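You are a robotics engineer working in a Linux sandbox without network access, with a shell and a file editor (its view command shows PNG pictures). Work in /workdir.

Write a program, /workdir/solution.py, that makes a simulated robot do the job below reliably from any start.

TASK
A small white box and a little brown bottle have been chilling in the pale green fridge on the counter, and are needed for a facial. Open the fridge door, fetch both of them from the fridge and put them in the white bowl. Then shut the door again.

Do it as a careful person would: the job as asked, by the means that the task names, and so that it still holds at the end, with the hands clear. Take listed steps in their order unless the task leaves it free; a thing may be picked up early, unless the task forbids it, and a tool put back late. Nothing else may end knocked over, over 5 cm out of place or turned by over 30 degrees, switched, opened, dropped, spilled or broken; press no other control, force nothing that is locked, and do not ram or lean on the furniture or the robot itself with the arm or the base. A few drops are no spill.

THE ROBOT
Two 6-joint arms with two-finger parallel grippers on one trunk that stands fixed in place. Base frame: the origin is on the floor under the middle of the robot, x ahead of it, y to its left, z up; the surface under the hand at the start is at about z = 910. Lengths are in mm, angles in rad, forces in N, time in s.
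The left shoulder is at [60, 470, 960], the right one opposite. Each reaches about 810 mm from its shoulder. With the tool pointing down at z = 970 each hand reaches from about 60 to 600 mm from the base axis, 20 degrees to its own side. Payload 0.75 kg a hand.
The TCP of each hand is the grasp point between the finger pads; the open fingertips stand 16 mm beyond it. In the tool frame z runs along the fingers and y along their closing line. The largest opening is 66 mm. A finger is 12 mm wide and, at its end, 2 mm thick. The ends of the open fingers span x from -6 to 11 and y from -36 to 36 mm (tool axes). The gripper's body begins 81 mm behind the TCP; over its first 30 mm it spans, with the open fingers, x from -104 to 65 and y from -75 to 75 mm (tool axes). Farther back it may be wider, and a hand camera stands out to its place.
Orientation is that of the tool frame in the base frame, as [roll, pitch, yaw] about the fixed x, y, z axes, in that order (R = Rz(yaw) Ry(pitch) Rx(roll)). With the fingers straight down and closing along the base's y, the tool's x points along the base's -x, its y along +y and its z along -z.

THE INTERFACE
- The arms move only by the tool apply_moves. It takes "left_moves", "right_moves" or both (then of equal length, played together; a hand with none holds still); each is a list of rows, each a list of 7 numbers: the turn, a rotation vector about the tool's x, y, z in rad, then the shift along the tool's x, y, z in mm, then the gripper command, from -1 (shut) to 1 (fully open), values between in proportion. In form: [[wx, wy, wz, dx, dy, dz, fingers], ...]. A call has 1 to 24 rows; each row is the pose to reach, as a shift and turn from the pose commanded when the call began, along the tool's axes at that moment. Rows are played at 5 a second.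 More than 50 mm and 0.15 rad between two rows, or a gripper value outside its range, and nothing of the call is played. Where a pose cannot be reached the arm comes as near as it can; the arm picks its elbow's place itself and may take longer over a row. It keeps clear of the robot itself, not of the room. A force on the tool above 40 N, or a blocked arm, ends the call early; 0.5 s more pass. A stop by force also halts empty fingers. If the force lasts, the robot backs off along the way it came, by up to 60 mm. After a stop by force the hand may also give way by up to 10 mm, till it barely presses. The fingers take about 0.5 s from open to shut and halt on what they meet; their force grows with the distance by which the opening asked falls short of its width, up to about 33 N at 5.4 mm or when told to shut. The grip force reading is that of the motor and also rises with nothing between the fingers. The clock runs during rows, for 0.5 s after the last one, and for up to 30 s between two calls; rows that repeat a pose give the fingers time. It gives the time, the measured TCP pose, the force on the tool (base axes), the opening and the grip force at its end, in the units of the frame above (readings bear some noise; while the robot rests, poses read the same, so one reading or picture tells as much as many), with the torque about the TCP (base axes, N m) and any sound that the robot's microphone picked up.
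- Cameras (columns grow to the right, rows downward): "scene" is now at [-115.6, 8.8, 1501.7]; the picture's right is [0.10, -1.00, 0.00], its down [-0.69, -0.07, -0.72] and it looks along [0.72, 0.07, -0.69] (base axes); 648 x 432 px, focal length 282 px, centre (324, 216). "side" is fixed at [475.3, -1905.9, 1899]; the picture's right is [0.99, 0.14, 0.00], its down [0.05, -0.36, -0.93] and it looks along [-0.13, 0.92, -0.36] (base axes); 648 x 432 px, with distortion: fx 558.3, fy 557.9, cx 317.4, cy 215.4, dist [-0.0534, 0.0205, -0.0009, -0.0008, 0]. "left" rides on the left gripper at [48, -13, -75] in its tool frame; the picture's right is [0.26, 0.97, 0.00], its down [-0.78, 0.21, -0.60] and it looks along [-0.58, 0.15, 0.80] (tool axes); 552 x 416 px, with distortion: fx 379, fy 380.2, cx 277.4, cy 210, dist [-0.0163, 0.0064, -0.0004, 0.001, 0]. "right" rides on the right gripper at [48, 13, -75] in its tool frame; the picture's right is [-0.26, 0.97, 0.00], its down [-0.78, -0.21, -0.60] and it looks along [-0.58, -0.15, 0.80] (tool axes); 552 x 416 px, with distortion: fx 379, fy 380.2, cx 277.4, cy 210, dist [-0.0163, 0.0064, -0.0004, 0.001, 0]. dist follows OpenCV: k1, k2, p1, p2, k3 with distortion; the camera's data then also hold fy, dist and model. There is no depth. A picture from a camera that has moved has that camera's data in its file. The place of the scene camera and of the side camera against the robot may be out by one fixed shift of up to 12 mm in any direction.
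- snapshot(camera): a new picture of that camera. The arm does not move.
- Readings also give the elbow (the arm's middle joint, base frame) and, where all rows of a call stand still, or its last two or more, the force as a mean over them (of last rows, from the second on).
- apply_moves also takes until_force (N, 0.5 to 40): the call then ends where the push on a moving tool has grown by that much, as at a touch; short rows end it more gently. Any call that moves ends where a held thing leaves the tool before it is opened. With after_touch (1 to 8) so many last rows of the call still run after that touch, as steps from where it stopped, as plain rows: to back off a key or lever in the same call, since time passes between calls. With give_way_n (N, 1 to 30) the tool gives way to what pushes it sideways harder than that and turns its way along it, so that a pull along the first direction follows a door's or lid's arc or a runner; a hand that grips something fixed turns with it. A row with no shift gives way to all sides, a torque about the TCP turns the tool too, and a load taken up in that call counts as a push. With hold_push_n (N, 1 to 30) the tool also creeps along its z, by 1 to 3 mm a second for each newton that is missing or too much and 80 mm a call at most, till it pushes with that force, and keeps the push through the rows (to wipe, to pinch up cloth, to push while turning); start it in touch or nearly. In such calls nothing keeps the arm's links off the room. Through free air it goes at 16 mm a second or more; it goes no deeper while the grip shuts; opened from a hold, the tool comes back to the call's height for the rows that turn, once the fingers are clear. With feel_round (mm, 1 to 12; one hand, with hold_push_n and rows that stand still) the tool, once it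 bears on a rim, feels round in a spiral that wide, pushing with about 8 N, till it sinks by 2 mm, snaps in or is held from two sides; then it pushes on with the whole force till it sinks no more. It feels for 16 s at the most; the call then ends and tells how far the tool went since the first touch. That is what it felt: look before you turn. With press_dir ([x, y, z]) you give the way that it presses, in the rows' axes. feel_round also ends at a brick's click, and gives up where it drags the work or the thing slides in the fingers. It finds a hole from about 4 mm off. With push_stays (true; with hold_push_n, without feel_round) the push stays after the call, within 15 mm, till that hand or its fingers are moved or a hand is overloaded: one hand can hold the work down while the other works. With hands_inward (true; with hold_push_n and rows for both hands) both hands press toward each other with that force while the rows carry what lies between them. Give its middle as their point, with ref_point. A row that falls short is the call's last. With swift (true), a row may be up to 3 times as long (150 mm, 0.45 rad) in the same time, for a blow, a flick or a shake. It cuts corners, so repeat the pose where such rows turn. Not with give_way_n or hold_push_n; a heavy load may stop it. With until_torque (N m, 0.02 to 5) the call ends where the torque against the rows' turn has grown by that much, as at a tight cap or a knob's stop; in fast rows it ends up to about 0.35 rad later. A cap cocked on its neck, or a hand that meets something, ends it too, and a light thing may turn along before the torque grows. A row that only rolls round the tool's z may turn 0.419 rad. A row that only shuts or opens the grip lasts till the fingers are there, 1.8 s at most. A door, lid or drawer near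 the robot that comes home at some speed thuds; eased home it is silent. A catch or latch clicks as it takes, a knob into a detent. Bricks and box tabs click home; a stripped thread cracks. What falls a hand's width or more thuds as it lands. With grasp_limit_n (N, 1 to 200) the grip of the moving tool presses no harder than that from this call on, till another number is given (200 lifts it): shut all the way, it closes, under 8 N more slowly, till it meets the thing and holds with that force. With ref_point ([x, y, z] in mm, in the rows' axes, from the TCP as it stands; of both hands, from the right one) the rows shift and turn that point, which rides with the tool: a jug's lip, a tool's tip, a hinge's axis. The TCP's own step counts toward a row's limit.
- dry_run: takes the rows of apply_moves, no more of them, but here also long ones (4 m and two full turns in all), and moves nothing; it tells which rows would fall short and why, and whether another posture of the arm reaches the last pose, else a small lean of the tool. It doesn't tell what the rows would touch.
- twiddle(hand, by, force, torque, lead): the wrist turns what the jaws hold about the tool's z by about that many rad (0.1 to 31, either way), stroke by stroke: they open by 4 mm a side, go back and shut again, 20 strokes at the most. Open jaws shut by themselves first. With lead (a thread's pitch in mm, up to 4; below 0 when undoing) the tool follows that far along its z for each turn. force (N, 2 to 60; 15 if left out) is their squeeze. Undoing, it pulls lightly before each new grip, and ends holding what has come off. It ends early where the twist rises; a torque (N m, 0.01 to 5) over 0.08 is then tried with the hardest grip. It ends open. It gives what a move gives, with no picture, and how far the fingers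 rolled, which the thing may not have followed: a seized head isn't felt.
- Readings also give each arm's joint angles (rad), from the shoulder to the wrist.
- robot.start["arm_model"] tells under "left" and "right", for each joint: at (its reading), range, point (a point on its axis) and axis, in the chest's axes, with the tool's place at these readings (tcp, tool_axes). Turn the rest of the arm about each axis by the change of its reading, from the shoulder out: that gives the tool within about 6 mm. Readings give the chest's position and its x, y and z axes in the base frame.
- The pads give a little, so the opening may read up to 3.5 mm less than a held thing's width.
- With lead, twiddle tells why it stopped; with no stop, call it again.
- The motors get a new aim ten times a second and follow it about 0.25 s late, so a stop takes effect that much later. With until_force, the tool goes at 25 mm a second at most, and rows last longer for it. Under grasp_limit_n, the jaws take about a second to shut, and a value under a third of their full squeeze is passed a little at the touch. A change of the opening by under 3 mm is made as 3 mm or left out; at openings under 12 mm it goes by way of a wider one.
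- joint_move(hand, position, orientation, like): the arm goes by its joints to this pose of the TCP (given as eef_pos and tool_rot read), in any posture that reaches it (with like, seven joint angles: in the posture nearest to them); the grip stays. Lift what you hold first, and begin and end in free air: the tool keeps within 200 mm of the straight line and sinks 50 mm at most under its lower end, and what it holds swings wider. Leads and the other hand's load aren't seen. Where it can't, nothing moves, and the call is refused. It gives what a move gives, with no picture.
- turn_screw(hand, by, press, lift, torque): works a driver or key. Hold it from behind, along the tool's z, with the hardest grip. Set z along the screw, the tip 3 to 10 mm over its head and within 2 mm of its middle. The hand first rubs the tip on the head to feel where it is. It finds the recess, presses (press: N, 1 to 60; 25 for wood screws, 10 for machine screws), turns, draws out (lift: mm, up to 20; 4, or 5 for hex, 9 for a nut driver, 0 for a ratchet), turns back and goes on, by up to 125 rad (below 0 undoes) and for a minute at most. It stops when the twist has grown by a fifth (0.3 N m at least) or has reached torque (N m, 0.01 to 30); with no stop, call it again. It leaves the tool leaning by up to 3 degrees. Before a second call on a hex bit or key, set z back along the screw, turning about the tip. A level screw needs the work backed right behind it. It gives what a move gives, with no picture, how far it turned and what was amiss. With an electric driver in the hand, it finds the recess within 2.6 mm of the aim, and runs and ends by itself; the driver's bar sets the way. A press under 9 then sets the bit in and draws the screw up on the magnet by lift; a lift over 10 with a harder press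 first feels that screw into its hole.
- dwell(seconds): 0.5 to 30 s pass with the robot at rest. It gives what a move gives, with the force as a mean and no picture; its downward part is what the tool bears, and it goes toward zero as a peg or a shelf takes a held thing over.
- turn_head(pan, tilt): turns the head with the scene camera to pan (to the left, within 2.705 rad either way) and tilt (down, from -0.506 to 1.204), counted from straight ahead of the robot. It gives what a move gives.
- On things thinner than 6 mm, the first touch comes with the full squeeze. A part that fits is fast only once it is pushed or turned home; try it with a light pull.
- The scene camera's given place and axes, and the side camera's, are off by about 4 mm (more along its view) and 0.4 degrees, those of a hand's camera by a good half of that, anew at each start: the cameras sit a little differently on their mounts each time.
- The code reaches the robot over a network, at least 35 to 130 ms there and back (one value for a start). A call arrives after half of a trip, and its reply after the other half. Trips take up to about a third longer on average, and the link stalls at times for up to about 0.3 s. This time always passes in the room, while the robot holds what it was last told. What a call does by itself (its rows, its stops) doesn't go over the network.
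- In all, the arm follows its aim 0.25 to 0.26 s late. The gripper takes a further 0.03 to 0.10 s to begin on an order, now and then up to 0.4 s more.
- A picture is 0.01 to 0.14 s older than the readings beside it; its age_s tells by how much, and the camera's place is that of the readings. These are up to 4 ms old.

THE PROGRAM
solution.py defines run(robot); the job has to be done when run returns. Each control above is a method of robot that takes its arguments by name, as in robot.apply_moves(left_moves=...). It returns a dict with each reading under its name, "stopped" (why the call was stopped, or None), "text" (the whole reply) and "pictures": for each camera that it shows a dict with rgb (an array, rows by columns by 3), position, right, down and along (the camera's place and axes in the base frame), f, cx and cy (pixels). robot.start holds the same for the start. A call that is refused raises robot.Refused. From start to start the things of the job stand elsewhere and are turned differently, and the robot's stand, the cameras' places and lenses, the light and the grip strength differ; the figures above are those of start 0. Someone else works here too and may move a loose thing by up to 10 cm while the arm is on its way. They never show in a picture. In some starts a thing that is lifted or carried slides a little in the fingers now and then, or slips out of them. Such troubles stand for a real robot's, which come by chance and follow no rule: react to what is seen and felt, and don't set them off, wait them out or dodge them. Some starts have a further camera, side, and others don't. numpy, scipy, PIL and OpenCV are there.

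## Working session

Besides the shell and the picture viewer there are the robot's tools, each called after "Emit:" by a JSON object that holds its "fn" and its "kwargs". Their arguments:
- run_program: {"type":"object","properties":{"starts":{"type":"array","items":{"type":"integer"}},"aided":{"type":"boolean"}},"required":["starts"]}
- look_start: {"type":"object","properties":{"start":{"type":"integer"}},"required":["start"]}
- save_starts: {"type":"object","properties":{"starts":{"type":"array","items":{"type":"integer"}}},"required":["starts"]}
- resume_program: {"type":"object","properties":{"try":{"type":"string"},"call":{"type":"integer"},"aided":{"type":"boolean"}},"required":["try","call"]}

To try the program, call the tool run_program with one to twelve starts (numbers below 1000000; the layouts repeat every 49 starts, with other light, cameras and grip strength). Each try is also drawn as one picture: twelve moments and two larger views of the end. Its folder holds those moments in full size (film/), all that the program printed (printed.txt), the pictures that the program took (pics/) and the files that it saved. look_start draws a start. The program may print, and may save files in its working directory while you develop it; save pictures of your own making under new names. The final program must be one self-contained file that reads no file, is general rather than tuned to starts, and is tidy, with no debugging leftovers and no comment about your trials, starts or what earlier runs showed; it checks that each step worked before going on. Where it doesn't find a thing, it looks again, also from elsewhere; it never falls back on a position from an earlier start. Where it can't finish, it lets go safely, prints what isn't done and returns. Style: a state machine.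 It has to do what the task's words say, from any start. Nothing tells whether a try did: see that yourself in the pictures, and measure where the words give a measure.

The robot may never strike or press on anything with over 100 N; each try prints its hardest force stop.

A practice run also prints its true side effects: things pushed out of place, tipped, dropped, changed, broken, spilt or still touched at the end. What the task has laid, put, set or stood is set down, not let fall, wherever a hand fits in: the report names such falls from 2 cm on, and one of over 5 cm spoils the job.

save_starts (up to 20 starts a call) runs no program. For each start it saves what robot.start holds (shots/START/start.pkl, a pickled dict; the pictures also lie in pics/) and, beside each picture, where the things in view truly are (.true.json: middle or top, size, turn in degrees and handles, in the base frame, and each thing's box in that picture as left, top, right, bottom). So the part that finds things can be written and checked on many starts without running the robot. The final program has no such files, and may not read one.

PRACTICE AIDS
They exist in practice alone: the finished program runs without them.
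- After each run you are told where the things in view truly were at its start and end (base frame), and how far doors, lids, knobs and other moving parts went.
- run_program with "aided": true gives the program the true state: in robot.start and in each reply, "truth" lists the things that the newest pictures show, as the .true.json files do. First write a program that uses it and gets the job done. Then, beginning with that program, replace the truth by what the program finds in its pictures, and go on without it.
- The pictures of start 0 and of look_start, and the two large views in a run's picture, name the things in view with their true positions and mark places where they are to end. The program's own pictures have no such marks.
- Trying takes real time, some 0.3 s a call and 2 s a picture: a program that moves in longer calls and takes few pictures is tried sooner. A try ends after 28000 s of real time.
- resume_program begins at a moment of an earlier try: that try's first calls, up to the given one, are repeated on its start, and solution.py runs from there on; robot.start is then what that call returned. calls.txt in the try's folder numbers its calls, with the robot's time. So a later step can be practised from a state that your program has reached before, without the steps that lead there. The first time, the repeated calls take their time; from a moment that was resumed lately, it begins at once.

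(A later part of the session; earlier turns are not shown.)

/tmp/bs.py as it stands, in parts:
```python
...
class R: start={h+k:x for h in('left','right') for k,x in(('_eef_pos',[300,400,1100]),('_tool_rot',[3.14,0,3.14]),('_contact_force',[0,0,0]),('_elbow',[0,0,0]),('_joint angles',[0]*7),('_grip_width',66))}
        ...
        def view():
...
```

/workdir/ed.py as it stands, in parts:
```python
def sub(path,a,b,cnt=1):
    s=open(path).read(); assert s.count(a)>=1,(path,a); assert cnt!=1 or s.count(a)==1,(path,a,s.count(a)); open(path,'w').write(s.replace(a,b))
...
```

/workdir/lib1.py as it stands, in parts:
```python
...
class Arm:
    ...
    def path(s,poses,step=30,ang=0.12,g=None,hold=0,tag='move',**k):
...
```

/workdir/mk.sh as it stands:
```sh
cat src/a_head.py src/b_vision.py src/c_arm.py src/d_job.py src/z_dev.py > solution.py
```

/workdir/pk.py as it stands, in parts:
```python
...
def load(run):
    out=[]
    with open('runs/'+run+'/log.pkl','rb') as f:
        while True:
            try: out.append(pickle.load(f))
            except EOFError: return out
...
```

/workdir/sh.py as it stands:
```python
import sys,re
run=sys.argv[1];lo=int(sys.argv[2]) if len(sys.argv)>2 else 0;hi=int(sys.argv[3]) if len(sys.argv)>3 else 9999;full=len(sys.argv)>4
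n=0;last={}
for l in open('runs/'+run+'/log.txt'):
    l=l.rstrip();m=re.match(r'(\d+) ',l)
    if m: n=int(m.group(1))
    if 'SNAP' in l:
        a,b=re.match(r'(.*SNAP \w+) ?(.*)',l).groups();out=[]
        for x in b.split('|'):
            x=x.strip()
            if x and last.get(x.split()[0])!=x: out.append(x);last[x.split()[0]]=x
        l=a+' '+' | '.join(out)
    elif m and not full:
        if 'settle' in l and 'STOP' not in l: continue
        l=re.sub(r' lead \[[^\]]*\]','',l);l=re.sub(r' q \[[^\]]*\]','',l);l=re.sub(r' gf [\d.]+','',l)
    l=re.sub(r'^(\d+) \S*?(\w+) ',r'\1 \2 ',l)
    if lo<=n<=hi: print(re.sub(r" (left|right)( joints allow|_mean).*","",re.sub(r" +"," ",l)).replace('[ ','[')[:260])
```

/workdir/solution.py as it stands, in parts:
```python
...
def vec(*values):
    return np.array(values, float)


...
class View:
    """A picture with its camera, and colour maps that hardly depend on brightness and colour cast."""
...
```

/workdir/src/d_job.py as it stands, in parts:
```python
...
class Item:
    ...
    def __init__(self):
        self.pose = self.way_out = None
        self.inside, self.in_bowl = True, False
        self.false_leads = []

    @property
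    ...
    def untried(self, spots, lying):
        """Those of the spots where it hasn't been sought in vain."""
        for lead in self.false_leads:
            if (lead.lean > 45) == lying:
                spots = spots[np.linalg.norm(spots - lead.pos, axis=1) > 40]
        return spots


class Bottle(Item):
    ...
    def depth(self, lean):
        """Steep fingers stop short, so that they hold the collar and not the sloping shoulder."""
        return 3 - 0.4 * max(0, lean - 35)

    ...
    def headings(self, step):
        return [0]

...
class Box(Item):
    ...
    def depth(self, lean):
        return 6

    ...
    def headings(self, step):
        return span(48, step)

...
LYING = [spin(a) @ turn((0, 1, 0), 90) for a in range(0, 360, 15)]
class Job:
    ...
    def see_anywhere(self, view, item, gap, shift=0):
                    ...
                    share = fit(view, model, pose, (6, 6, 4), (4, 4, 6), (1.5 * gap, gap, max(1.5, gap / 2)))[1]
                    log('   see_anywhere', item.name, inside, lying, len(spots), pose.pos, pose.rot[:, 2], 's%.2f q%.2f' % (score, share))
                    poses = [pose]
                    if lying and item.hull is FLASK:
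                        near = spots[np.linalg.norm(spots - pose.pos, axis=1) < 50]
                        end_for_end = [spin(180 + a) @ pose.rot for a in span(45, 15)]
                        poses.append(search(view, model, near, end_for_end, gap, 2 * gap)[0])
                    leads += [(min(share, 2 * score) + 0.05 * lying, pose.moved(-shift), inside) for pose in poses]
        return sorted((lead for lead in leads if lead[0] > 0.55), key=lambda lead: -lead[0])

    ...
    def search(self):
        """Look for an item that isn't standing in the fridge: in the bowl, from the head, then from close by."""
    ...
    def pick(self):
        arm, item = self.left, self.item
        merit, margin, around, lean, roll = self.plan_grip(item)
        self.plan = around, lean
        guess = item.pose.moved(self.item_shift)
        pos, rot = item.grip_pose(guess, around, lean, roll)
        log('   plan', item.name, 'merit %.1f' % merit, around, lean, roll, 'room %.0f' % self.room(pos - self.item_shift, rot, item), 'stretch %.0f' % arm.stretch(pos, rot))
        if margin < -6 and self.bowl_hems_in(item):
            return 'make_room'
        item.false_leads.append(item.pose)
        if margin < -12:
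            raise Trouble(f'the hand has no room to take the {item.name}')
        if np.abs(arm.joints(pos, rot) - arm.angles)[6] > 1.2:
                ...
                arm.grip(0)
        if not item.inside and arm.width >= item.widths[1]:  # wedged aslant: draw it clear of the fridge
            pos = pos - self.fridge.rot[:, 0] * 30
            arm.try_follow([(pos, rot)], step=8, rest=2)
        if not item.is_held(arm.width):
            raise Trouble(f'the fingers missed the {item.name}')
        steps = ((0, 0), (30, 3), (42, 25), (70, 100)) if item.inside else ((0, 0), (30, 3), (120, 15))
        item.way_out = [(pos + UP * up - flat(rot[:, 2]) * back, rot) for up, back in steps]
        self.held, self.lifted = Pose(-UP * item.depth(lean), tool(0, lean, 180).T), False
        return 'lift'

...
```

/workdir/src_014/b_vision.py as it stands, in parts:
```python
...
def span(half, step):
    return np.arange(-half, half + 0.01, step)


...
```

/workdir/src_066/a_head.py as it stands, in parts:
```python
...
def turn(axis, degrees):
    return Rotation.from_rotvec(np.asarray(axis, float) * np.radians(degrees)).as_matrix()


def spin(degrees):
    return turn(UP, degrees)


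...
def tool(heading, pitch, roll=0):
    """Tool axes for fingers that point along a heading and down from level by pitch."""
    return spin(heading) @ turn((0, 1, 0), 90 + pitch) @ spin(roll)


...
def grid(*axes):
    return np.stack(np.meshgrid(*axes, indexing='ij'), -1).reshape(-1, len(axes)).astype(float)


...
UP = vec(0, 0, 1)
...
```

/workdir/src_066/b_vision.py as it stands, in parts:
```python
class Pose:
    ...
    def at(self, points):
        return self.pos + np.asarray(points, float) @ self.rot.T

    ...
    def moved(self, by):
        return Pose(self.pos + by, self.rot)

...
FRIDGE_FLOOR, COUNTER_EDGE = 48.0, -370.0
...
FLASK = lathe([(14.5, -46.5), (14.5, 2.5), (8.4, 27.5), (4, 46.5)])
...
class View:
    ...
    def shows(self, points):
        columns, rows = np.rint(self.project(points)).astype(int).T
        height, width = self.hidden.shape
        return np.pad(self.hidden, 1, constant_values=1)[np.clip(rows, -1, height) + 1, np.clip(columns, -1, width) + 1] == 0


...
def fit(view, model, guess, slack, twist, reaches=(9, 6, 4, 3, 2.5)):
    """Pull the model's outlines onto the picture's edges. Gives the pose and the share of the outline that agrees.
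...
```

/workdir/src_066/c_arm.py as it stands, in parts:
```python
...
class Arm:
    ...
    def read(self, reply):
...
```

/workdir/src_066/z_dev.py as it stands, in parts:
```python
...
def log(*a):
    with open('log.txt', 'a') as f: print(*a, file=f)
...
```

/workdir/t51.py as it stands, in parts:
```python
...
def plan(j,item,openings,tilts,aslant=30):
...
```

```bash
cd /workdir && cp -r src src_068 && cat > /tmp/e.py <<'EOF'
import sys; sys.path.insert(0,'/workdir')
from ed import *
import inspect; print(inspect.getsource(sub))
EOF
python3 /tmp/e.py; cat src/a_head.py; grep -n "untried" src/*.py; cat mp.py; ls runs/068_start3222/pics | head -50
```

```text
def sub(path,a,b,cnt=1):
    s=open(path).read(); assert s.count(a)>=1,(path,a); assert cnt!=1 or s.count(a)==1,(path,a,s.count(a)); open(path,'w').write(s.replace(a,b))

"""Fetch the bottle and the box from the little fridge, stand them in the bowl, shut the door.

The head camera finds things roughly; each hand then finds them again with its own camera,
because a hand truly lies some way from where its motors say it is. Lengths are in mm and
angles in degrees.
"""
import copy
from collections import Counter

import cv2
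import numpy as np
from scipy.ndimage import gaussian_filter1d
from scipy.spatial.transform import Rotation


# ---------------------------------------------------------------- geometry

def vec(*values):
    return np.array(values, float)


def unit(v):
    return v / np.linalg.norm(v)


def flat(v):
    return vec(v[0], v[1], 0)


def turn(axis, degrees):
    return Rotation.from_rotvec(np.asarray(axis, float) * np.radians(degrees)).as_matrix()


def spin(degrees):
    return turn(UP, degrees)


def bearing(v):
    return np.degrees(np.arctan2(v[1], v[0]))


def tool(heading, pitch, roll=0):
    """Tool axes for fingers that point along a heading and down from level by pitch."""
    return spin(heading) @ turn((0, 1, 0), 90 + pitch) @ spin(roll)


def span(half, step):
    """Steps from -half to half, zero among them."""
    return step * np.arange(-(half // step), half // step + 1)


def grid(*axes):
    return np.stack(np.meshgrid(*axes, indexing='ij'), -1).reshape(-1, len(axes)).astype(float)


def cuboid(low, high):
    return grid(*zip(low, high))


def rounded(low, high, radius):
    ways = np.array([unit(w) for w in grid(*[(-1, 0, 1)] * 3) if w.any()])
    corners = cuboid(np.add(low, radius), np.subtract(high, radius))
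    return (corners[:, None] + radius * ways).reshape(-1, 3)


def lathe(profile, sides=24):
    a = np.linspace(0, 2 * np.pi, sides, endpoint=False)
    return np.concatenate([np.c_[r * np.cos(a), r * np.sin(a), np.full(sides, z)] for r, z in profile])


def tube(centres, radius):
    ball = lathe([(radius * np.cos(a), radius * np.sin(a)) for a in np.linspace(-np.pi / 2, np.pi / 2, 7)], 12)
    return (np.array(centres, float)[:, None] + ball).reshape(-1, 3)


UP = vec(0, 0, 1)
LEVEL = np.eye(3)
COUNTER = 910.0

src/d_job.py:76:    def untried(self, spots, lying):
src/d_job.py:232:        spots = item.untried(self.fridge.at(grid(np.arange(-132, 80, 4), span(96, 3), [FRIDGE_FLOOR + item.half_height])), False)
src/d_job.py:255:                spots, model = item.untried(surface + UP * height, lying) + shift, item.model(inside, lying, lying and by_foot)
import sys,cv2,numpy as np,glob
ims=[]
for a in sys.argv[1:]:
    run,ns=a.split(':')
    for n in ns.split(','):
        f=sorted(glob.glob('runs/%s/pics/%s*.png'%(run,n)))[0]
        im=cv2.resize(cv2.imread(f),(460,346),interpolation=cv2.INTER_AREA)
        cv2.putText(im,run[4:]+' '+n,(4,16),0,0.5,(0,0,255),1); ims.append(im)
while len(ims)%3: ims.append(ims[0]*0)
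cv2.imwrite('m.png',np.vstack([np.hstack(ims[i:i+3]) for i in range(0,len(ims),3)]))
000_left.json
000_left.png
000_right.json
000_right.png
000_scene.json
000_scene.png
005_scene.json
005_scene.png
008_scene.json
008_scene.png
009_left.json
009_left.png
015_left.json
015_left.png
018_left.json
018_left.png
020_left.json
020_left.png
025_scene.json
025_scene.png
046_scene.json
046_scene.png
053_scene.json
053_scene.png
056_right.json
056_right.png
060_right.json
060_right.png
062_right.json
062_right.png
077_scene.json
077_scene.png
080_left.json
080_left.png
084_left.json
084_left.png
087_left.json
087_left.png
099_scene.json
099_scene.png
101_scene.json
101_scene.png
102_left.json
102_left.png
105_scene.json
105_scene.png
107_left.json
107_left.png
115_left.json
115_left.png
```

```bash
cd /workdir && cat > /tmp/e.py <<'EOF'
import sys; sys.path.insert(0,'/workdir')
from ed import *
sub(D,"def untried(self, spots, lying):","def untried(self, spots, lean):")
sub(D,"if (lead.lean > 45) == lying:","if abs(lead.lean - lean) < 20:")
sub(D,"[FRIDGE_FLOOR + item.half_height])), False)","[FRIDGE_FLOOR + item.half_height])), 0)")
s=open(D).read()
a=s.index("        leads = []\n        for inside, surface in ((False, counter)")
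b=s.index("        return sorted((lead for lead in leads")
s=s[:a]+'''        ways = [(inside, lean, surface + UP * height, turns) for inside, surface in ((False, counter), (True, floor))
                for lean, height, turns in ((90, item.half_width, LYING), (0, item.half_height, [spin(a) for a in item.headings(15)]))]
        if item.hull is FLASK:  # it may also be propped on the fridge's sill
            sill = self.fridge.at(grid((-162, -158, -154), span(120, 3), [42]))
            ways.append((False, 50, sill, [spin(a) @ self.fridge.rot @ turn((0, 1, 0), 50) for a in span(30, 10)]))
        leads = []
        for inside, lean, spots, turns in ways:
            lying = lean == 90
            spots, model = item.untried(spots, lean) + shift, item.model(inside, lying, lying and by_foot)
            spots = spots[view.shows(spots)]
            if len(spots):
                pose, score = search(view, model, spots, turns, gap, 2 * gap)
                share = fit(view, model, pose, (6, 6, 4), (4, 4, 6), (1.5 * gap, gap, max(1.5, gap / 2)))[1]
                log('   see_anywhere', item.name, inside, lean, len(spots), pose.pos, pose.rot[:, 2], 's%.2f q%.2f' % (score, share))
                poses = [pose]
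                if lying and item.hull is FLASK:
                    near = spots[np.linalg.norm(spots - pose.pos, axis=1) < 50]
                    end_for_end = [spin(180 + a) @ pose.rot for a in span(45, 15)]
                    poses.append(search(view, model, near, end_for_end, gap, 2 * gap)[0])
                leads += [(min(share, 2 * score) + 0.05 * lying, pose.moved(-shift), inside) for pose in poses]
'''+s[b:]
open(D,'w').write(s)
sub(D,"        self.plan = around, lean\n","        self.plan = around, lean - item.lying * (90 - item.pose.lean)\n")
sub(D,"Pose(-UP * item.depth(lean), tool(0, lean, 180).T), False","Pose(-UP * item.depth(lean), tool(0, self.plan[1], 180).T), False")
EOF
python3 /tmp/e.py; grep -n "self.plan\b" src/d_job.py; sed -n 95,104p runs/068_start3222/calls.txt | cut -c1-150; grep -n "see_cabinet\|see_bowl\|spot_bowl" runs/068_start3222/log.txt | sed -n 1,14p; cat src/b_vision.py | sed -n 1,276p
```

```text
162:        self.item = self.plan = self.held = self.beside_bottle = None
623:        arm, item, (around, lean) = self.left, self.item, self.plan
773:        self.plan = around, lean - item.lying * (90 - item.pose.lean)
817:        self.held, self.lifted = Pose(-UP * item.depth(lean), tool(0, self.plan[1], 180).T), False
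839:        rot, ahead = self.over_bowl(self.plan[1])
95 108.5 s apply_moves
96 109.6 s apply_moves
97 110.8 s apply_moves
98 114.4 s joint_move
99 116.9 s apply_moves
100 117.0 s snapshot
101 119.5 s apply_moves
102 120.5 s apply_moves
103 121.5 s apply_moves
104 121.5 s snapshot
6:   see_bowl [366.5 265.1 910. ] q1.00 s0.70
10:   see_bowl [366.5 263.7 910. ] q0.95 s0.61
12:   spot_bowl [-18.6 -15.3   9.4] [-1.9 -1.7  0. ] q1.00
35:   see_cabinet [640.5 -50.4 910. ] 0.7 q0.60 s0.36
70:   see_cabinet [640.6 -50.3 910. ] 0.8 q0.63 s0.36
71:   see_bowl [365.3 264.4 910. ] q0.98 s0.63
80:   see_bowl [366.4 264.9 910. ] q1.00 s0.70
110:   see_bowl [366.4 265.  910. ] q1.00 s0.70
111:   see_cabinet [637.3 -45.6 910. ] -0.2 q0.80 s0.57
141:   see_bowl [366.5 264.9 910. ] q1.00 s0.70
142:   see_cabinet [639.  -45.7 910. ] -0.4 q0.77 s0.54
148:   see_bowl [366.3 263.4 910. ] q1.00 s0.57
150:   spot_bowl [-18.  -15.5  10. ] [-2.1 -1.8  0. ] q1.00
183:   see_bowl [366.4 265.  910. ] q1.00 s0.70
class Pose:
    def __init__(self, pos, rot=LEVEL):
        self.pos, self.rot = np.array(pos, float), rot

    def at(self, points):
        return self.pos + np.asarray(points, float) @ self.rot.T

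    def local(self, points):
        return (np.asarray(points, float) - self.pos) @ self.rot

    def moved(self, by):
        return Pose(self.pos + by, self.rot)

    @property
    def yaw(self):
        return bearing(self.rot[:, 0])

    @property
    def lean(self):
        return np.degrees(np.arccos(np.clip(self.rot[2, 2], -1, 1)))


# ---------------------------------------------------------------- what the things look like
# A model is a list of convex parts, each with the colour map in which it stands out. The fridge
# and the bowl have their origin at their foot, the door at its hinge, the rest in their middle.

HINGE = vec(-170, -132, 0)
BAR = vec(-28, 242, 155)
DOOR_SWEEP = 268.5
FRIDGE_FLOOR, COUNTER_EDGE = 48.0, -370.0
SHUT_FRIDGE = [('mint', rounded((-170, -135, 15), (140, 135, 310), 10))]
CABINET = [('mint', rounded((-144, -135, 15), (136, 135, 310), 10)),
           ('shade', cuboid((-143, -110, 62), (-142, 110, 294)))]
DOOR = [('enamel', rounded((0, -3, 15), (26, 267, 310), 10))]
HANDLE_BY_COLOUR = [('steel', lathe([(2, -55), (4, -53), (4.9, -50), (4.9, 50), (4, 53), (2, 55)], 16)),
                    ('mint', DOOR[0][1] - BAR)]
HANDLE_BY_CONTRAST = [('odd', tube([(0, 0, -47), (0, 0, 47)], 5.5)),
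                      *(('odd', tube([(3.3, 0, 52.6 * end), (11, 0, 56 * end), (25, 0, 56 * end)], 5.5)) for end in (-1, 1))]

BOWL_RADIUS, BOWL_HEIGHT, BOWL_FLOOR = 70.0, 56.0, 7.0
BOWL = [('pale', lathe([(70, 56), (70, 54), (63, 30), (52, 12), (42, 1)], 36))]
RIM = [('pale', BOWL[0][1] - UP * BOWL_HEIGHT)]

ARCH = [(-16, 12.5 * np.cos(a), 18 + 12.5 * np.sin(a)) for a in np.linspace(0, np.pi, 13)]
LABEL = np.array(ARCH + [(-16, -12.5, -16), (-16, 12.5, -16)])
CARTON = cuboid((-16, -17.5, -52.5), (16, 17.5, 52.5))
LID = cuboid((-16, -17.5, 52), (16, 17.5, 52.5))
FLASK = lathe([(14.5, -46.5), (14.5, 2.5), (8.4, 27.5), (4, 46.5)])
BOTTLE = [('amber', lathe([(14.5, -1.5), (14.5, 2.5), (13.3, 7.5), (10.8, 11.2), (8, 13)])),
          ('gold', lathe([(8.4, 13), (8.4, 27.5)])),
          ('black', lathe([(5.2, 28), (5.2, 43.5), (3, 46.5)]))]
BOTTLE_FROM_FOOT = [('amber', lathe([(14, -46.5), (14.5, -41)])),
                    ('odd', lathe([(14, -46.5), (14.5, -45), (14.5, 2.5), (13.3, 7.5), (10.8, 11.2), (8, 13)]))]


def door_pose(fridge, angle):
    return Pose(fridge.at(HINGE), fridge.rot @ spin(angle))


# ---------------------------------------------------------------- vision

class View:
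    """A picture with its camera, and colour maps that hardly depend on brightness and colour cast."""

    def __init__(self, picture):
        self.pos = np.array(picture['position'], float)
        u, _, vt = np.linalg.svd(np.array([picture['right'], picture['down'], picture['along']], float))
        self.axes = u @ vt
        self.focal = vec(picture['f'], picture.get('fy') or picture['f'])
        self.centre = vec(picture['cx'], picture['cy'])
        self.dist = np.zeros(5) if picture.get('dist') is None else np.array(picture['dist'], float)
        rgb = np.asarray(picture['rgb'], np.float32)
        self.hidden = np.zeros(rgb.shape[:2], np.uint8)
        self.colour = np.log(cv2.GaussianBlur(rgb, (0, 0), 0.6) + 12)
        r, g, b = np.moveaxis(self.colour, -1, 0)
        light = (r + g + b) / 3
        bright = light >= np.percentile(light, 60)
        light, cool, red = (m - np.median(m[bright]) for m in (light, b - r, r - g))
        green = -red - 0.25 * cool
        self.maps = {'mint': np.clip(green, -0.06, 0.1) * 10 + np.clip(cool, -0.3, 0.15) * 2,
                     'shade': np.clip(-light, -0.1, 0.8) * 2.5,
                     'steel': -np.clip(green, -0.1, 0.1) * 7 - np.clip(cool, -0.5, 0.15) * 1.5 + np.clip(-light - 0.15, 0, 0.6),
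                     'pale': np.clip(cool, -0.4, 0.3) * 4,
                     'paper': np.clip(light, -1.5, 0.1) * 1.2 + np.clip(cool, -0.4, 0.3) * 3,
                     'blue': np.clip(cool, 0, 0.6) * 2.2,
                     'amber': np.clip(red, 0, 0.6) * 1.6 + np.clip(-light, 0, 1.2) * 0.4,
                     'gold': np.clip(-cool - 1.6 * red, 0, 0.6) * 2,
                     'black': np.clip(-light - np.clip(-cool, 0, 2), 0, 1.6) * 1.2,
                     'white': light * 2.5 + np.clip(red, -0.1, 0.06) * 8,
                     'odd': self.oddness()}
        self.maps['enamel'] = self.maps['mint'] - self.maps['shade']

    def oddness(self):
        """How much each pixel differs from its wider surroundings. Where these are glaring white, a faint difference counts for more."""
        small = cv2.resize(self.colour, None, fx=0.25, fy=0.25, interpolation=cv2.INTER_AREA)
        usual = cv2.medianBlur(np.clip((small - 2.5) * 80, 0, 255).astype(np.uint8), 21).astype(np.float32) / 80 + 2.5
        usual = cv2.resize(usual, self.colour.shape[1::-1])
        change = self.colour - usual
        light = change.mean(2, keepdims=True)
        gain = np.interp(np.exp(usual.min(2)) - 12, (240, 251), (1, 5)).astype(np.float32)
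        return np.clip(gain * (2 * np.abs(light[..., 0]) + 10 * np.linalg.norm(change - light, axis=2)), 0, 1)

    def project(self, points):
        q = (np.asarray(points, float) - self.pos) @ self.axes.T
        n = q[..., :2] / np.maximum(q[..., 2:], 5)
        r2 = np.minimum((n ** 2).sum(-1, keepdims=True), 2)
        return n * (1 + r2 * (self.dist[0] + r2 * self.dist[1])) * self.focal + self.centre - 0.5

    def ray(self, pixel):
        n = (np.asarray(pixel, float) + 0.5 - self.centre) / self.focal
        n = n / (1 + (n @ n) * (self.dist[0] + (n @ n) * self.dist[1]))
        return unit(np.append(n, 1) @ self.axes)

    def silhouette(self, points, margin=0):
        mask = np.zeros_like(self.hidden)
        hull = cv2.convexHull(np.clip(self.project(points), -5000, 5000).astype(np.int32))
        cv2.fillConvexPoly(mask, hull, 1)
        return cv2.polylines(mask, [hull], True, 1, 2 * margin + 1)

    def hide(self, points, margin=3):
        self.hidden |= self.silhouette(points, margin)

    def hide_fingers(self, pos, rot, width):
        edges_of_finger = ((8, 0, 17), (8, 3, 17), (25, 0, -30), (20, 22, -34), (27, 0, -52), (24, 28, -52))
        for side in (-1, 1):
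            self.hide(Pose(pos, rot).at([(a * x, side * (width / 2 + 1 + y), z) for x, y, z in edges_of_finger for a in (-1, 1)]))

    def hide_black(self, points):
        """Hide what is large and black within the outline of these points."""
        dark = (self.maps['black'] > 0.6) * self.silhouette(points)
        self.hidden |= cv2.dilate(cv2.morphologyEx(dark, cv2.MORPH_OPEN, np.ones((5, 5), np.uint8)), np.ones((9, 9), np.uint8))

    def hide_unchanged(self, earlier):
        change = cv2.GaussianBlur(self.colour - earlier.colour, (0, 0), 1.0)
        change = np.abs(change - np.median(change, axis=(0, 1))).max(2) > 0.14
        self.hidden |= 1 - cv2.dilate(change.astype(np.uint8), np.ones((9, 9), np.uint8))

    def copy(self):
        twin = copy.copy(self)
        twin.hidden = self.hidden.copy()
        return twin

    def shows(self, points):
        columns, rows = np.rint(self.project(points)).astype(int).T
        height, width = self.hidden.shape
        return np.pad(self.hidden, 1, constant_values=1)[np.clip(rows, -1, height) + 1, np.clip(columns, -1, width) + 1] == 0


def sample(image, pixels, outside=0):
    uv = np.asarray(pixels, np.float32)
    return cv2.remap(image, uv[..., 0], uv[..., 1], cv2.INTER_LINEAR, borderMode=cv2.BORDER_CONSTANT, borderValue=outside)


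def outline(view, part, pose, spacing=3.0):
    """Points of a convex part along its outline in the picture, with the outline's outward normals."""
    uv = view.project(pose.at(part)).astype(np.float32)
    i = cv2.convexHull(uv, returnPoints=False)[:, 0]
    j = np.roll(i, -1)
    edge = uv[j] - uv[i]
    length = np.linalg.norm(edge, axis=1) + 1e-9
    ends = np.r_[0, np.cumsum(length)]
    n = int(np.clip(ends[-1] / spacing, 12, 1000 / spacing))
    along = (np.arange(n) + 0.5) * ends[-1] / n
    k = np.searchsorted(ends, along) - 1
    f = ((along - ends[k]) / length[k])[:, None]
    return part[i[k]] * (1 - f) + part[j[k]] * f, np.c_[edge[k, 1], -edge[k, 0]] / length[k, None]


def search(view, model, spots, turns=(LEVEL,), gap=2.5, spacing=8.0):
    """The pose among these whose outlines have the most contrast, and that contrast."""
    best, score = None, -np.inf
    maps = {name: np.where(view.hidden > 0, np.nan, cv2.GaussianBlur(view.maps[name], (0, 0), gap / 2)).astype(np.float32)
            for name, _ in model}
    tiles = (spots - spots.min(0)) // 130 @ (1, 100, 10000)
    for some in (spots[tiles == tile] for tile in np.unique(tiles)):
        for rot in turns:
            total = 0
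            for name, part in model:
                points, normals = outline(view, part, Pose(some.mean(0), rot), spacing)
                uv = view.project(some[:, None] + points @ rot.T)
                step = sample(maps[name], uv - gap * normals, np.nan) - sample(maps[name], uv + gap * normals, np.nan)
                seen = np.isfinite(step)
                total = total + np.where(seen, np.clip(step, -0.4, 0.7), 0).sum(1) / (0.6 * seen.sum(1) + 0.4 * len(points)) / len(model)
            if total.max() > score:
                best, score = Pose(some[total.argmax()], rot), total.max()
    return best, score


def edges(view, model, pose, reach):
    """For points on the model's outlines: normal, nearest edge in the picture, its strength, and whether it is in view."""
    found = []
    offsets = np.arange(-reach - 1.5, reach + 1.6, 0.5)
    for name, part in model:
        points, normals = outline(view, part, pose)
        uv = view.project(pose.at(points))
        lines = uv[:, None] + offsets[:, None] * normals[:, None]
        covered = sample(view.hidden, lines, 1)
        slope = -5 * gaussian_filter1d(sample(view.maps[name], lines), 1.6, axis=1, order=1, mode='nearest')
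        slope[cv2.dilate(covered, np.ones((1, 7), np.uint8)) > 0] = 0
        k = np.clip((slope * np.exp(-0.5 * (offsets / reach) ** 2)).argmax(1), 1, len(offsets) - 2)
        a, b, c = (slope[np.arange(len(k)), k + d] for d in (-1, 0, 1))
        peak = offsets[k] + 0.5 * np.clip(0.5 * (a - c) / np.minimum(a - 2 * b + c, -1e-6), -1, 1)
        seen = covered[:, len(offsets) // 2] == 0
        found.append((points, normals, uv + peak[:, None] * normals, np.clip(b / 0.35, 0, 1) * seen, seen))
    return [np.concatenate(column) for column in zip(*found)]


def fit(view, model, guess, slack, twist, reaches=(9, 6, 4, 3, 2.5)):
    """Pull the model's outlines onto the picture's edges. Gives the pose and the share of the outline that agrees.

    slack (mm) and twist (degrees) tell how far the pose may plausibly be from the guess, along and about x, y and z.
    """
    spread = np.r_[slack, np.radians(twist)]
    change = np.zeros(6)

    def changed(x):
        return Pose(guess.pos + x[:3], Rotation.from_rotvec(x[3:]).as_matrix() @ guess.rot)

    def misses(x):
        return ((view.project(changed(x).at(points)) - targets) * normals).sum(1)

    for reach in reaches:
        points, normals, targets, strength, seen = edges(view, model, changed(change), reach)
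        for _ in range(3):
            miss = misses(change)
            slopes = np.stack([(misses(change + step) - miss) / step.sum() for step in np.diag([0.1] * 3 + [1e-3] * 3)], 1)
            weight = strength / (1 + (miss / max(0.8, reach / 3)) ** 2) / max(1.5, reach / 3) ** 2
            change = change - np.linalg.solve(slopes.T @ (weight[:, None] * slopes) + np.diag(spread ** -2),
                                              slopes.T @ (weight * miss) + change / spread ** 2)
    agrees = (strength > 0.4) & (abs(misses(change)) < 1.5)
    return changed(change), agrees.sum() / max(seen.sum(), 0.5 * len(seen))


def find_on_counter(view, model, guess, reach, twist):
    """Find a large thing that stands on the counter, within reach and twist of where it is expected."""
    for step, turn_step in ((7, 5), (3, 2)):
        spots = guess.pos + grid(span(reach, step), span(reach, step), [0])
        guess, score = search(view, model, spots, [spin(a) @ guess.rot for a in span(twist, turn_step)], spacing=6)
        reach, twist = min(reach, 12), min(twist, 4)
    pose, share = fit(view, model, guess, (12, 12, 0.7), (0.2, 0.2, 3 if twist else 0.1), (5, 4, 3, 2.5))
    return Pose(flat(pose.pos) + UP * COUNTER, spin(pose.yaw)), share, score


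def find_handle(view, guess, depth, reach, from_side):
    """The handle's pose, and how plainly it shows, where 1 is plain enough. From the front its colour tells best, except in glare."""
    ahead = unit(flat(guess.pos - view.pos))
    spots = guess.pos + grid(span(depth, 8), span(reach, 2), span(36, 4)) @ np.array([ahead, np.cross(UP, ahead), UP])
    for model, enough in ((HANDLE_BY_COLOUR, 0.45), (HANDLE_BY_CONTRAST, 0.65))[from_side:]:
        rough, _ = search(view, model, spots, [turn(ahead, a) @ guess.rot for a in span(9, 3)], gap=4)
        pose, share = fit(view, model, rough, (10, 10, 10), (3, 3, 3))
        if share > enough:
            break
    return pose, share / enough


def best_fit(view, model, spots, turns, gap, slack, twist, doubt=lambda pose: 0):
    """Search and fit with each of the turns in order, till one agrees well. A pose's doubt counts against its share."""
    fits = []
    for rot in turns:
        rough, _ = search(view, model, spots, [rot], gap, 2 * gap)
        fits.append(fit(view, model, rough, (slack,) * 3, twist, (1.6 * gap, 1.2 * gap, gap, 4, 3, 2.5)))
        if fits[-1][1] > 0.85:
            break
    return max(fits, key=lambda found: found[1] - doubt(found[0]))


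def find_near(view, model, guess, reach, turns=(LEVEL,), twist=0.1):
    """Find a small thing in a hand camera's picture, within reach of where it is expected. The hand may be askew."""
    sight = guess.pos - view.pos
    ahead = unit(sight)
    step = np.linalg.norm(sight) / 75
    offsets = grid(span(reach * 2 / 3, 10), span(reach, step), span(reach, step))
    across = unit(np.cross(view.axes[1], ahead))
    spots = guess.pos + offsets @ np.array([ahead, across, np.cross(ahead, across)])
    tilts = [LEVEL] + [turn(spin(a)[:, 0], 7) for a in range(0, 360, 60)]
    return best_fit(view, model, spots, [tilt @ rot @ guess.rot for tilt in tilts for rot in turns], 5, 10, (5, 5, twist))
```

```bash
cd /workdir && sh mk.sh && cat >> solution.py <<'EOF'

_J2 = Job
class Job(_J2):
    def survey(self):
        with open('/workdir/runs/068_start3222/log.pkl','rb') as f:
            while True:
                t,c,x=pickle.load(f)
                if 'find_item' in t and c=='scene': break
        self.before=View(x['pictures']['scene'])
        self.fridge=Pose(vec(637.3,-45.6,910),spin(-0.2)); self.bowl=Pose(vec(366.4,265,910)); self.bowl_at_first=self.bowl.pos
        self.bowl_shift=self.left.shift=vec(-18.6,-15.3,9.4); self.item_shift=vec(-28.4,-14.5,12.7); self.angle=95; self.door_is_shut=False
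        self.item=self.items[0]; self.item.way_out=[1]; self.tries['bottle']=1; self.tries['lift']=1
        return 'find_item'
    def shut_door(self):
        return 'finish'
EOF
```

```text
(no output)
```

Emit:
{"fn": "resume_program", "kwargs": {"try": "068_start3222", "call": 85, "aided": true}}

```text
start 3222: the program ran to its end; ended at 272 s after 137 calls; force stops 0; side effects: lavender oil bottle was let fall 5 cm into its place; picture: runs/069_start3222/film.png
truly, at the start (base frame, mm): skincare fridge door middle [463.0, -49.0, 1070.0], turned to 0.0 degrees (shut 0.0, open 115.0); manicure soak bowl middle [350.0, 259.0, 938.0], turned -55.0 degrees; skincare fridge middle [620.0, -50.0, 1065.0], turned -90.0 degrees; jade roller middle [550.0, 233.0, 918.0], turned 180.0 degrees; cooling globe middle [400.0, 410.0, 972.0], turned 90.0 degrees; jade roller stone middle [550.0, 295.0, 921.0], turned to 1.6 degrees (shut 0.0, open 360.0)
truly, at the end (base frame, mm): skincare fridge door middle [316.0, -184.0, 1070.0], turned to 96.6 degrees (shut 0.0, open 115.0); lavender oil bottle middle [326.0, 248.0, 931.0], turned -65.0 degrees; manicure soak bowl middle [329.0, 249.0, 938.0], turned -25.0 degrees; eye gel box middle [340.0, 282.0, 968.0], turned -57.0 degrees; cooling globe middle [400.0, 410.0, 972.0], turned 90.0 degrees; coconut oil bottle middle [430.0, 510.0, 979.0], turned -90.0 degrees; cooling globe middle [520.0, 410.0, 972.0], turned 90.0 degrees; jade roller stone middle [550.0, 295.0, 921.0], turned to 1.6 degrees (shut 0.0, open 360.0); jade roller middle [550.0, 233.0, 918.0], turned 180.0 degrees; almond oil bottle middle [430.0, 610.0, 979.0], turned -90.0 degrees
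truly, parts that move: skincare fridge door turns from 0 (shut) to 115 (open) degrees: 0 at the start, 0 to 96.8 on the way, 96.6 at the end; jade roller stone turns from 0 (shut) to 360 (open) degrees: 1.6 at the start, 1.6 to 1.6 on the way, 1.6 at the end; massage oil warmer power switch turns from -10 (shut) to 10 (open) degrees: -10 at the start, -10 to -10 on the way, -10 at the end
lift: the box slipped out of the fingers
lift: the box slipped out of the fingers
Not done: the door may not be shut
```

```bash
cd /workdir && python3 sh.py 069_start3222 0 62
```

```text
== survey
== find_item
1 grip l t100 at [278.9 297.5 1205.2] err [-0.4 1.3 3.8] F [3.2 -8. 4.7] w 66.0
2 travel l t101 at [279.4 301.5 1204.1] err [-0.6 1.5 4.1] F [3.6 -10.5 7.1] w 66.0
3 overview SNAP scene door [316, -184, 1070] 96.8 | bowl [350, 259, 938] -55.0 | bottle [461, 37, 952] -37.0 50 | box [500, -70, 1010] 90.0
 see_bowl [366.6 264.9 910. ] q1.00 s0.70
 see_cabinet [638.9 -46. 910. ] -0.4 q0.75 s0.52
 see_in_fridge bottle [623.5 50.1 1004.5] s0.19
 see_in_fridge box [518.7 -69.1 1010.5] s0.52
== search
4 sight_bowl l t103 at [301.6 262.8 1087.6] err [-1.9 6.3 8.2] F [-2.5 0. 6.8] w 66.0
5 overview SNAP scene 
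 see_bowl [366.5 263.4 910. ] q0.97 s0.58
6 look SNAP left 
 spot_bowl [-18.1 -15.2 10.4] [-2.1 -1.9 -0. ] q1.00
 marks bottle 0
7 withdraw l t105 at [223.1 273.7 1140.5] err [0.2 4.8 0.5] F [2.3 -3.9 -7.7] w 66.0
8 travel l t106 at [277.5 305.7 1198.5] err [-2.5 5.7 -1.5] F [-2. 0.5 -6.9] w 66.0
9 overview SNAP scene bottle [460, 37, 952] -37.0 50
 see_anywhere bottle False 90 570 [468. 8. 924.5] [1. 0.3 0. ] s0.25 q0.61
 see_anywhere bottle False 0 785 [488. 44. 956.5] [0. 0. 1.] s0.27 q0.81
 see_anywhere bottle True 90 739 [547.4 34.7 972.5] [-1. 0.3 0. ] s0.19 q0.41
 see_anywhere bottle True 0 462 [515.4 22.9 1004.5] [0. 0. 1.] s0.01 q0.00
 see_anywhere bottle False 50 103 [485.5 39.1 952. ] [0.8 0.1 0.6] s0.33 q0.89
10 travel l t107 at [278.8 306.6 1199.9] err [-1.2 6.6 -0.1] F [-2.6 -0.3 -6.4] w 66.0
== pick
 plan bottle merit -12.8 170.0 45.0 0.0 room 17 stretch 524
11 joint_move l t111 at [338.1 241.5 1158.6] err [58.1 -58.5 -41.4] F [-7.2 9.4 -7.8] w 66.0
12 pick l t113 at [351.6 24.3 1012.7] err [-1.6 1.7 1.1] F [-0.6 -2.2 5.6] w 66.0
15 look SNAP left door [316, -184, 1070] 96.7 | fridge [620, -50, 1065] -90.0
 item [-5.5 -12.1 6.9] [-1.5 -12.1 -0.8] q0.61
16 pick l t118 at [425.4 21.8 982.8] err [0.3 -0.3 -2.4] F [-10. 17.9 -2. ] w 66.0
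17 look SNAP left bottle [460, 37, 952] -36.0 50
 item [-6.8 -8.8 4.2] [2.9 -14.5 0.5] q0.44
18 pick l t120 at [445.8 25.6 963.4] err [0. -2.8 2.7] F [0.3 -3.2 5.8] w 52.4
20 look SNAP left 
 item [-11.1 -5.6 -4.3] [-0.1 -3.3 7.6] q0.33
21 pick l t122 at [454.2 27.9 937.4] err [-2.4 -0.5 0.2] F [-13.5 18.6 2.9] w 52.0
22 grip l t124 at [454.9 27.1 936.8] err [-1.7 -1.3 -0.4] F [-10.3 16.7 3.5] w 22.9
== lift
23 carry l t126 at [454.9 29.2 948.2] err [0.4 1.1 -19. ] F [-5.8 10.3 -6.5] w 22.9
24 carry l t128 at [450.3 24.4 1027.5] err [4.2 -2.5 -29.7] F [-0.5 2.6 -8.4] w 22.9
== place
25 withdraw l t129 at [385.3 16.1 1131.9] err [2.2 -2. -8.1] F [-8.3 23.7 -12.9] w 22.9
26 withdraw l t131 at [318.7 195.9 1170.9] err [4.3 -10.1 -9.1] F [5.3 -13.4 6.2] w 22.9
27 joint_move l t135 at [280.8 296. 1198. ] err [-33.6 90. 18. ] F [3.4 -9.5 8.5] w 22.5
28 carry l t136 at [278.3 300.5 1072. ] err [-1.7 0.5 4.6] F [-0.6 -0.3 5.2] w 22.5
29 carry l t137 at [279.1 260.1 1070.4] err [0.3 0.9 3. ] F [2.6 0.4 5.2] w 22.5
30 overview SNAP scene bottle [265, 276, 1048] 26.0 175
 see_bowl [367.3 263.5 910. ] q0.97 s0.58
31 look SNAP left 
 held [25.3 6.2 11.2] [-3.3 19.4 9.2] q0.21
 rest (np.float64(2.2), np.float64(22.0), array([21.9, -3.9, 75.4]), 19)
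32 carry l t140 at [360.5 247.7 1073.7] err [-2.7 2. -2.1] F [-7.7 9.4 -4. ] w 22.1
33 overview SNAP scene bottle [339, 262, 1058] 26.0 160
 see_bowl [366.3 263.3 910. ] q0.96 s0.53
34 look SNAP left 
 held [14.6 -2.1 -5.2] [-2.5 0.4 -2.3] q0.14
 rest (np.float64(2.1), np.float64(22.0), array([21.9, -3.9, 75.4]), 19)
35 carry l t144 at [366. 244.2 1020.7] err [-1.2 -0.4 2.9] F [-1.9 -0.4 5.5] w 21.8
37 carry l t146 at [370.7 243.9 994.7] err [0.5 -0.2 1.9] F [0. -0.6 6.4] w 21.8
38 grip l t147 at [370.7 243.9 994.3] err [0.5 -0.2 1.5] F [-0.1 -0.9 7.8] w 37.8
39 place l t149 at [339.2 248.2 1021.3] err [1.1 -1. -9.6] F [6. -5.3 -6. ] w 37.8
40 sight_bowl l t150 at [304.8 255.6 1069.6] err [1. 0.5 -10.8] F [3.2 -2.9 -9.3] w 65.8
41 overview SNAP scene bottle [347, 258, 931] -111.0 87
 see_bowl [366.3 263.3 910. ] q1.00 s0.53
42 look SNAP left 
 spot_bowl [-18. -15.7 10. ] [-2.1 -1.8 -0. ] q1.00
 marks bottle 4280
 in bowl: standing 0.19 lying 0.53 [-1. -0. -0.]
== find_item
43 grip l t151 at [304.8 255.5 1070.1] err [1. 0.4 -10.3] F [3. -1.4 -8. ] w 65.8
44 withdraw l t153 at [223.5 265.7 1132.9] err [0.3 -2.2 -7.1] F [2.7 -2.2 -7.9] w 65.8
45 travel l t154 at [278.3 296.3 1193.8] err [-1.7 -3.7 -6.2] F [-2.8 -2. -6.1] w 65.8
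46 overview SNAP scene 
 see_bowl [366.3 265. 910. ] q1.00 s0.70
 see_cabinet [638.2 -45.6 910. ] -0.2 q0.78 s0.55
 see_in_fridge box [518.2 -69.2 1010.5] s0.53
== pick
 plan box merit 11.8 -25.0 22.5 0.0 room 14 stretch 571
47 pick l t157 at [410.9 -44.9 1077.9] err [-1.3 0.9 -6.8] F [-8.6 17.2 -1. ] w 65.8
49 look SNAP left 
 item [-28.1 -13.7 15.1] [-2.4 -2.5 -0.7] q0.79
50 pick l t161 at [449.5 -61.3 1069. ] err [0.4 0.4 -1.2] F [-10.5 17.7 -3.6] w 65.8
51 look SNAP left 
 item [-28. -13. 13.2] [-2. -2.4 -0.3] q0.87
52 pick l t162 at [473.7 -71.7 1054.3] err [-0.6 1.3 -2.4] F [-12.2 19.4 -1.7] w 65.8
54 look SNAP left 
 item [-28.1 -12.9 12.1] [-1.8 -2.2 -0.1] q0.82
55 pick l t164 at [494.8 -83.3 1045.9] err [-0.5 -0.5 -0.2] F [-12.8 23.6 -2.9] w 65.8
56 grip l t167 at [495.6 -83.8 1045.2] err [0.3 -1. -0.9] F [-10.6 18.8 -0.1] w 41.2
== lift
57 carry l t168 at [495.2 -82.7 1063.7] err [2.4 -1.1 -12.4] F [-8.6 17.8 -6.1] w 41.2
58 carry l t169 at [479.5 -78.7 1059.3] err [5.1 -5.8 -28.8] F [14.4 -26.9 0.7] w 41.2
59 carry l t171 at [417.7 -51.1 1096.9] err [6. -7.6 -19.2] F [-0.4 1.6 -0.6] w 23.4 STOP stopped in row 5 (left hand): the held thing left the tool; the commanded pose is now the measured one
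!! lift: the box slipped out of the fingers
== find_item
60 grip l t173 at [418.3 -50.7 1097.7] err [2.2 -1.4 12.2] F [3.1 -6.6 3.9] w 65.8
61 withdraw l t174 at [344.3 -22.8 1139.7] err [2.5 -7.1 -0.3] F [6.5 -17.2 1.9] w 65.8
62 withdraw l t176 at [304.2 188.5 1193.3] err [3.6 -6.3 13.3] F [3.6 -11.6 5.9] w 65.8
```

View /workdir/runs/069_start3222/film.png

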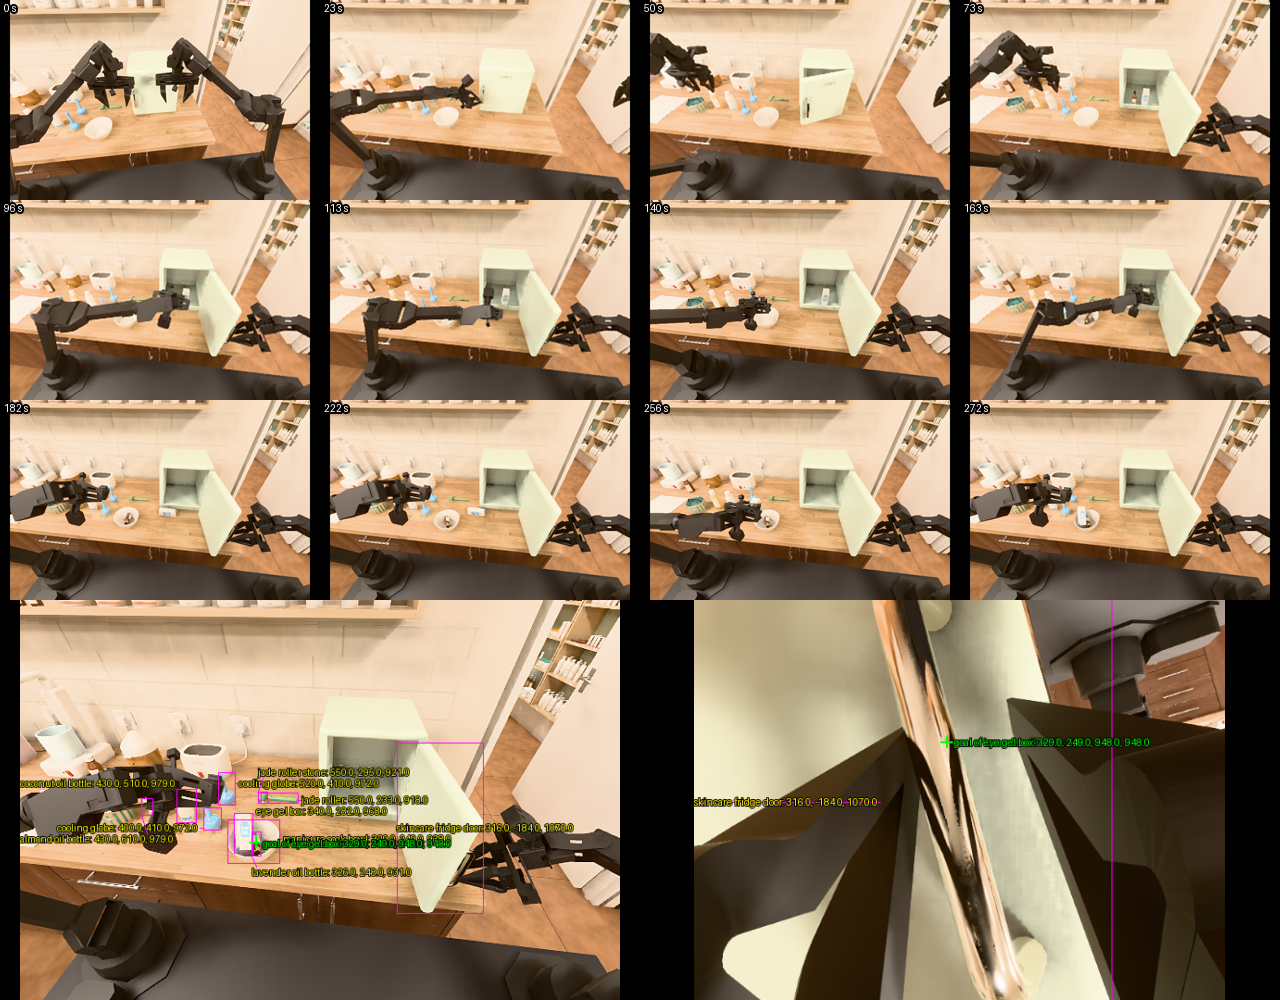

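```bash
cd /workdir && grep -l see_anywhere t*.py x*.py; cat $(grep -l see_anywhere t*.py | sort -V | tail -1)
```

```text
t44.py
t46.py
import numpy as np,glob,os
from solution import *
from pk import load
FOOT=lathe([(14,-46.5),(14.5,-41)])
BODY=lathe([(14,-46.5),(14.5,-45),(14.5,2.5),(13.3,7.5),(10.8,11.2),(8,13)])
M={'old':BOTTLE,'base':BOTTLE+[('amber',FOOT)],'foot':[('amber',FOOT),('odd',BODY)],'footblk':[('amber',FOOT),('odd',BODY),BOTTLE[2]]}
for run in sorted(os.listdir('runs')):
    if not os.path.exists('runs/%s/log.pkl'%run) or run[:3]<'028': continue
    txt=open('runs/%s/log.txt'%run).read()
    if 'slipped' not in txt: continue
    L=load(run)
    for tag,cam,d in L:
        if cam!='left' or 'pick' not in tag: continue
        b=d['TR'].get('bottle')
        if not b or (b.get('tilt') or 0)<80: continue
        # which item is being picked?
        pre=txt.split('\n%d '%d['n'])[0]
        if not pre.rsplit('   plan ',1)[1].startswith('bottle'): continue
        sh=np.array(pre.rsplit('spot_bowl [',1)[1].split(']')[0].split(),float)
        v=View(d['pictures']['left']);v.hide_fingers(*d['arms']['left'][:3])
        c=np.array(b['centre'],float)
        print(run,d['n'],c,b.get('yaw'),{k:b[k] for k in b if k not in('name','centre','box','yaw')}) if '-v' in __import__('sys').argv else 0
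        o=[]
        best=None
        for a in range(0,360,15):
            pass
        import re
        s=pre.rsplit('== pick',1)[0]
        leads=re.findall(r'see_anywhere bottle (?:True|False) True \d+ \[([^\]]*)\] \[([^\]]*)\] s(\S+) q(\S+)',s.rsplit('== search',1)[-1])
        if not leads: continue
        ld=max(leads,key=lambda l:min(float(l[3]),2*float(l[2])))
        ax=np.array(ld[1].split(),float)
        g=Pose(c+sh,spin(bearing(ax))@turn((0,1,0),90))
        dot=unit(g.pos-v.pos)@g.rot[:,2]
        for k,m in M.items():
            pose,q=find_near(v,m,g,45,(0,-12,12),10);o.append('%s %s q%.2f'%(k,np.round((pose.pos-c-sh)@g.rot),q))
        print(run,d['n'],'dot %.2f'%dot,*o,sep=' | ',flush=True)
```

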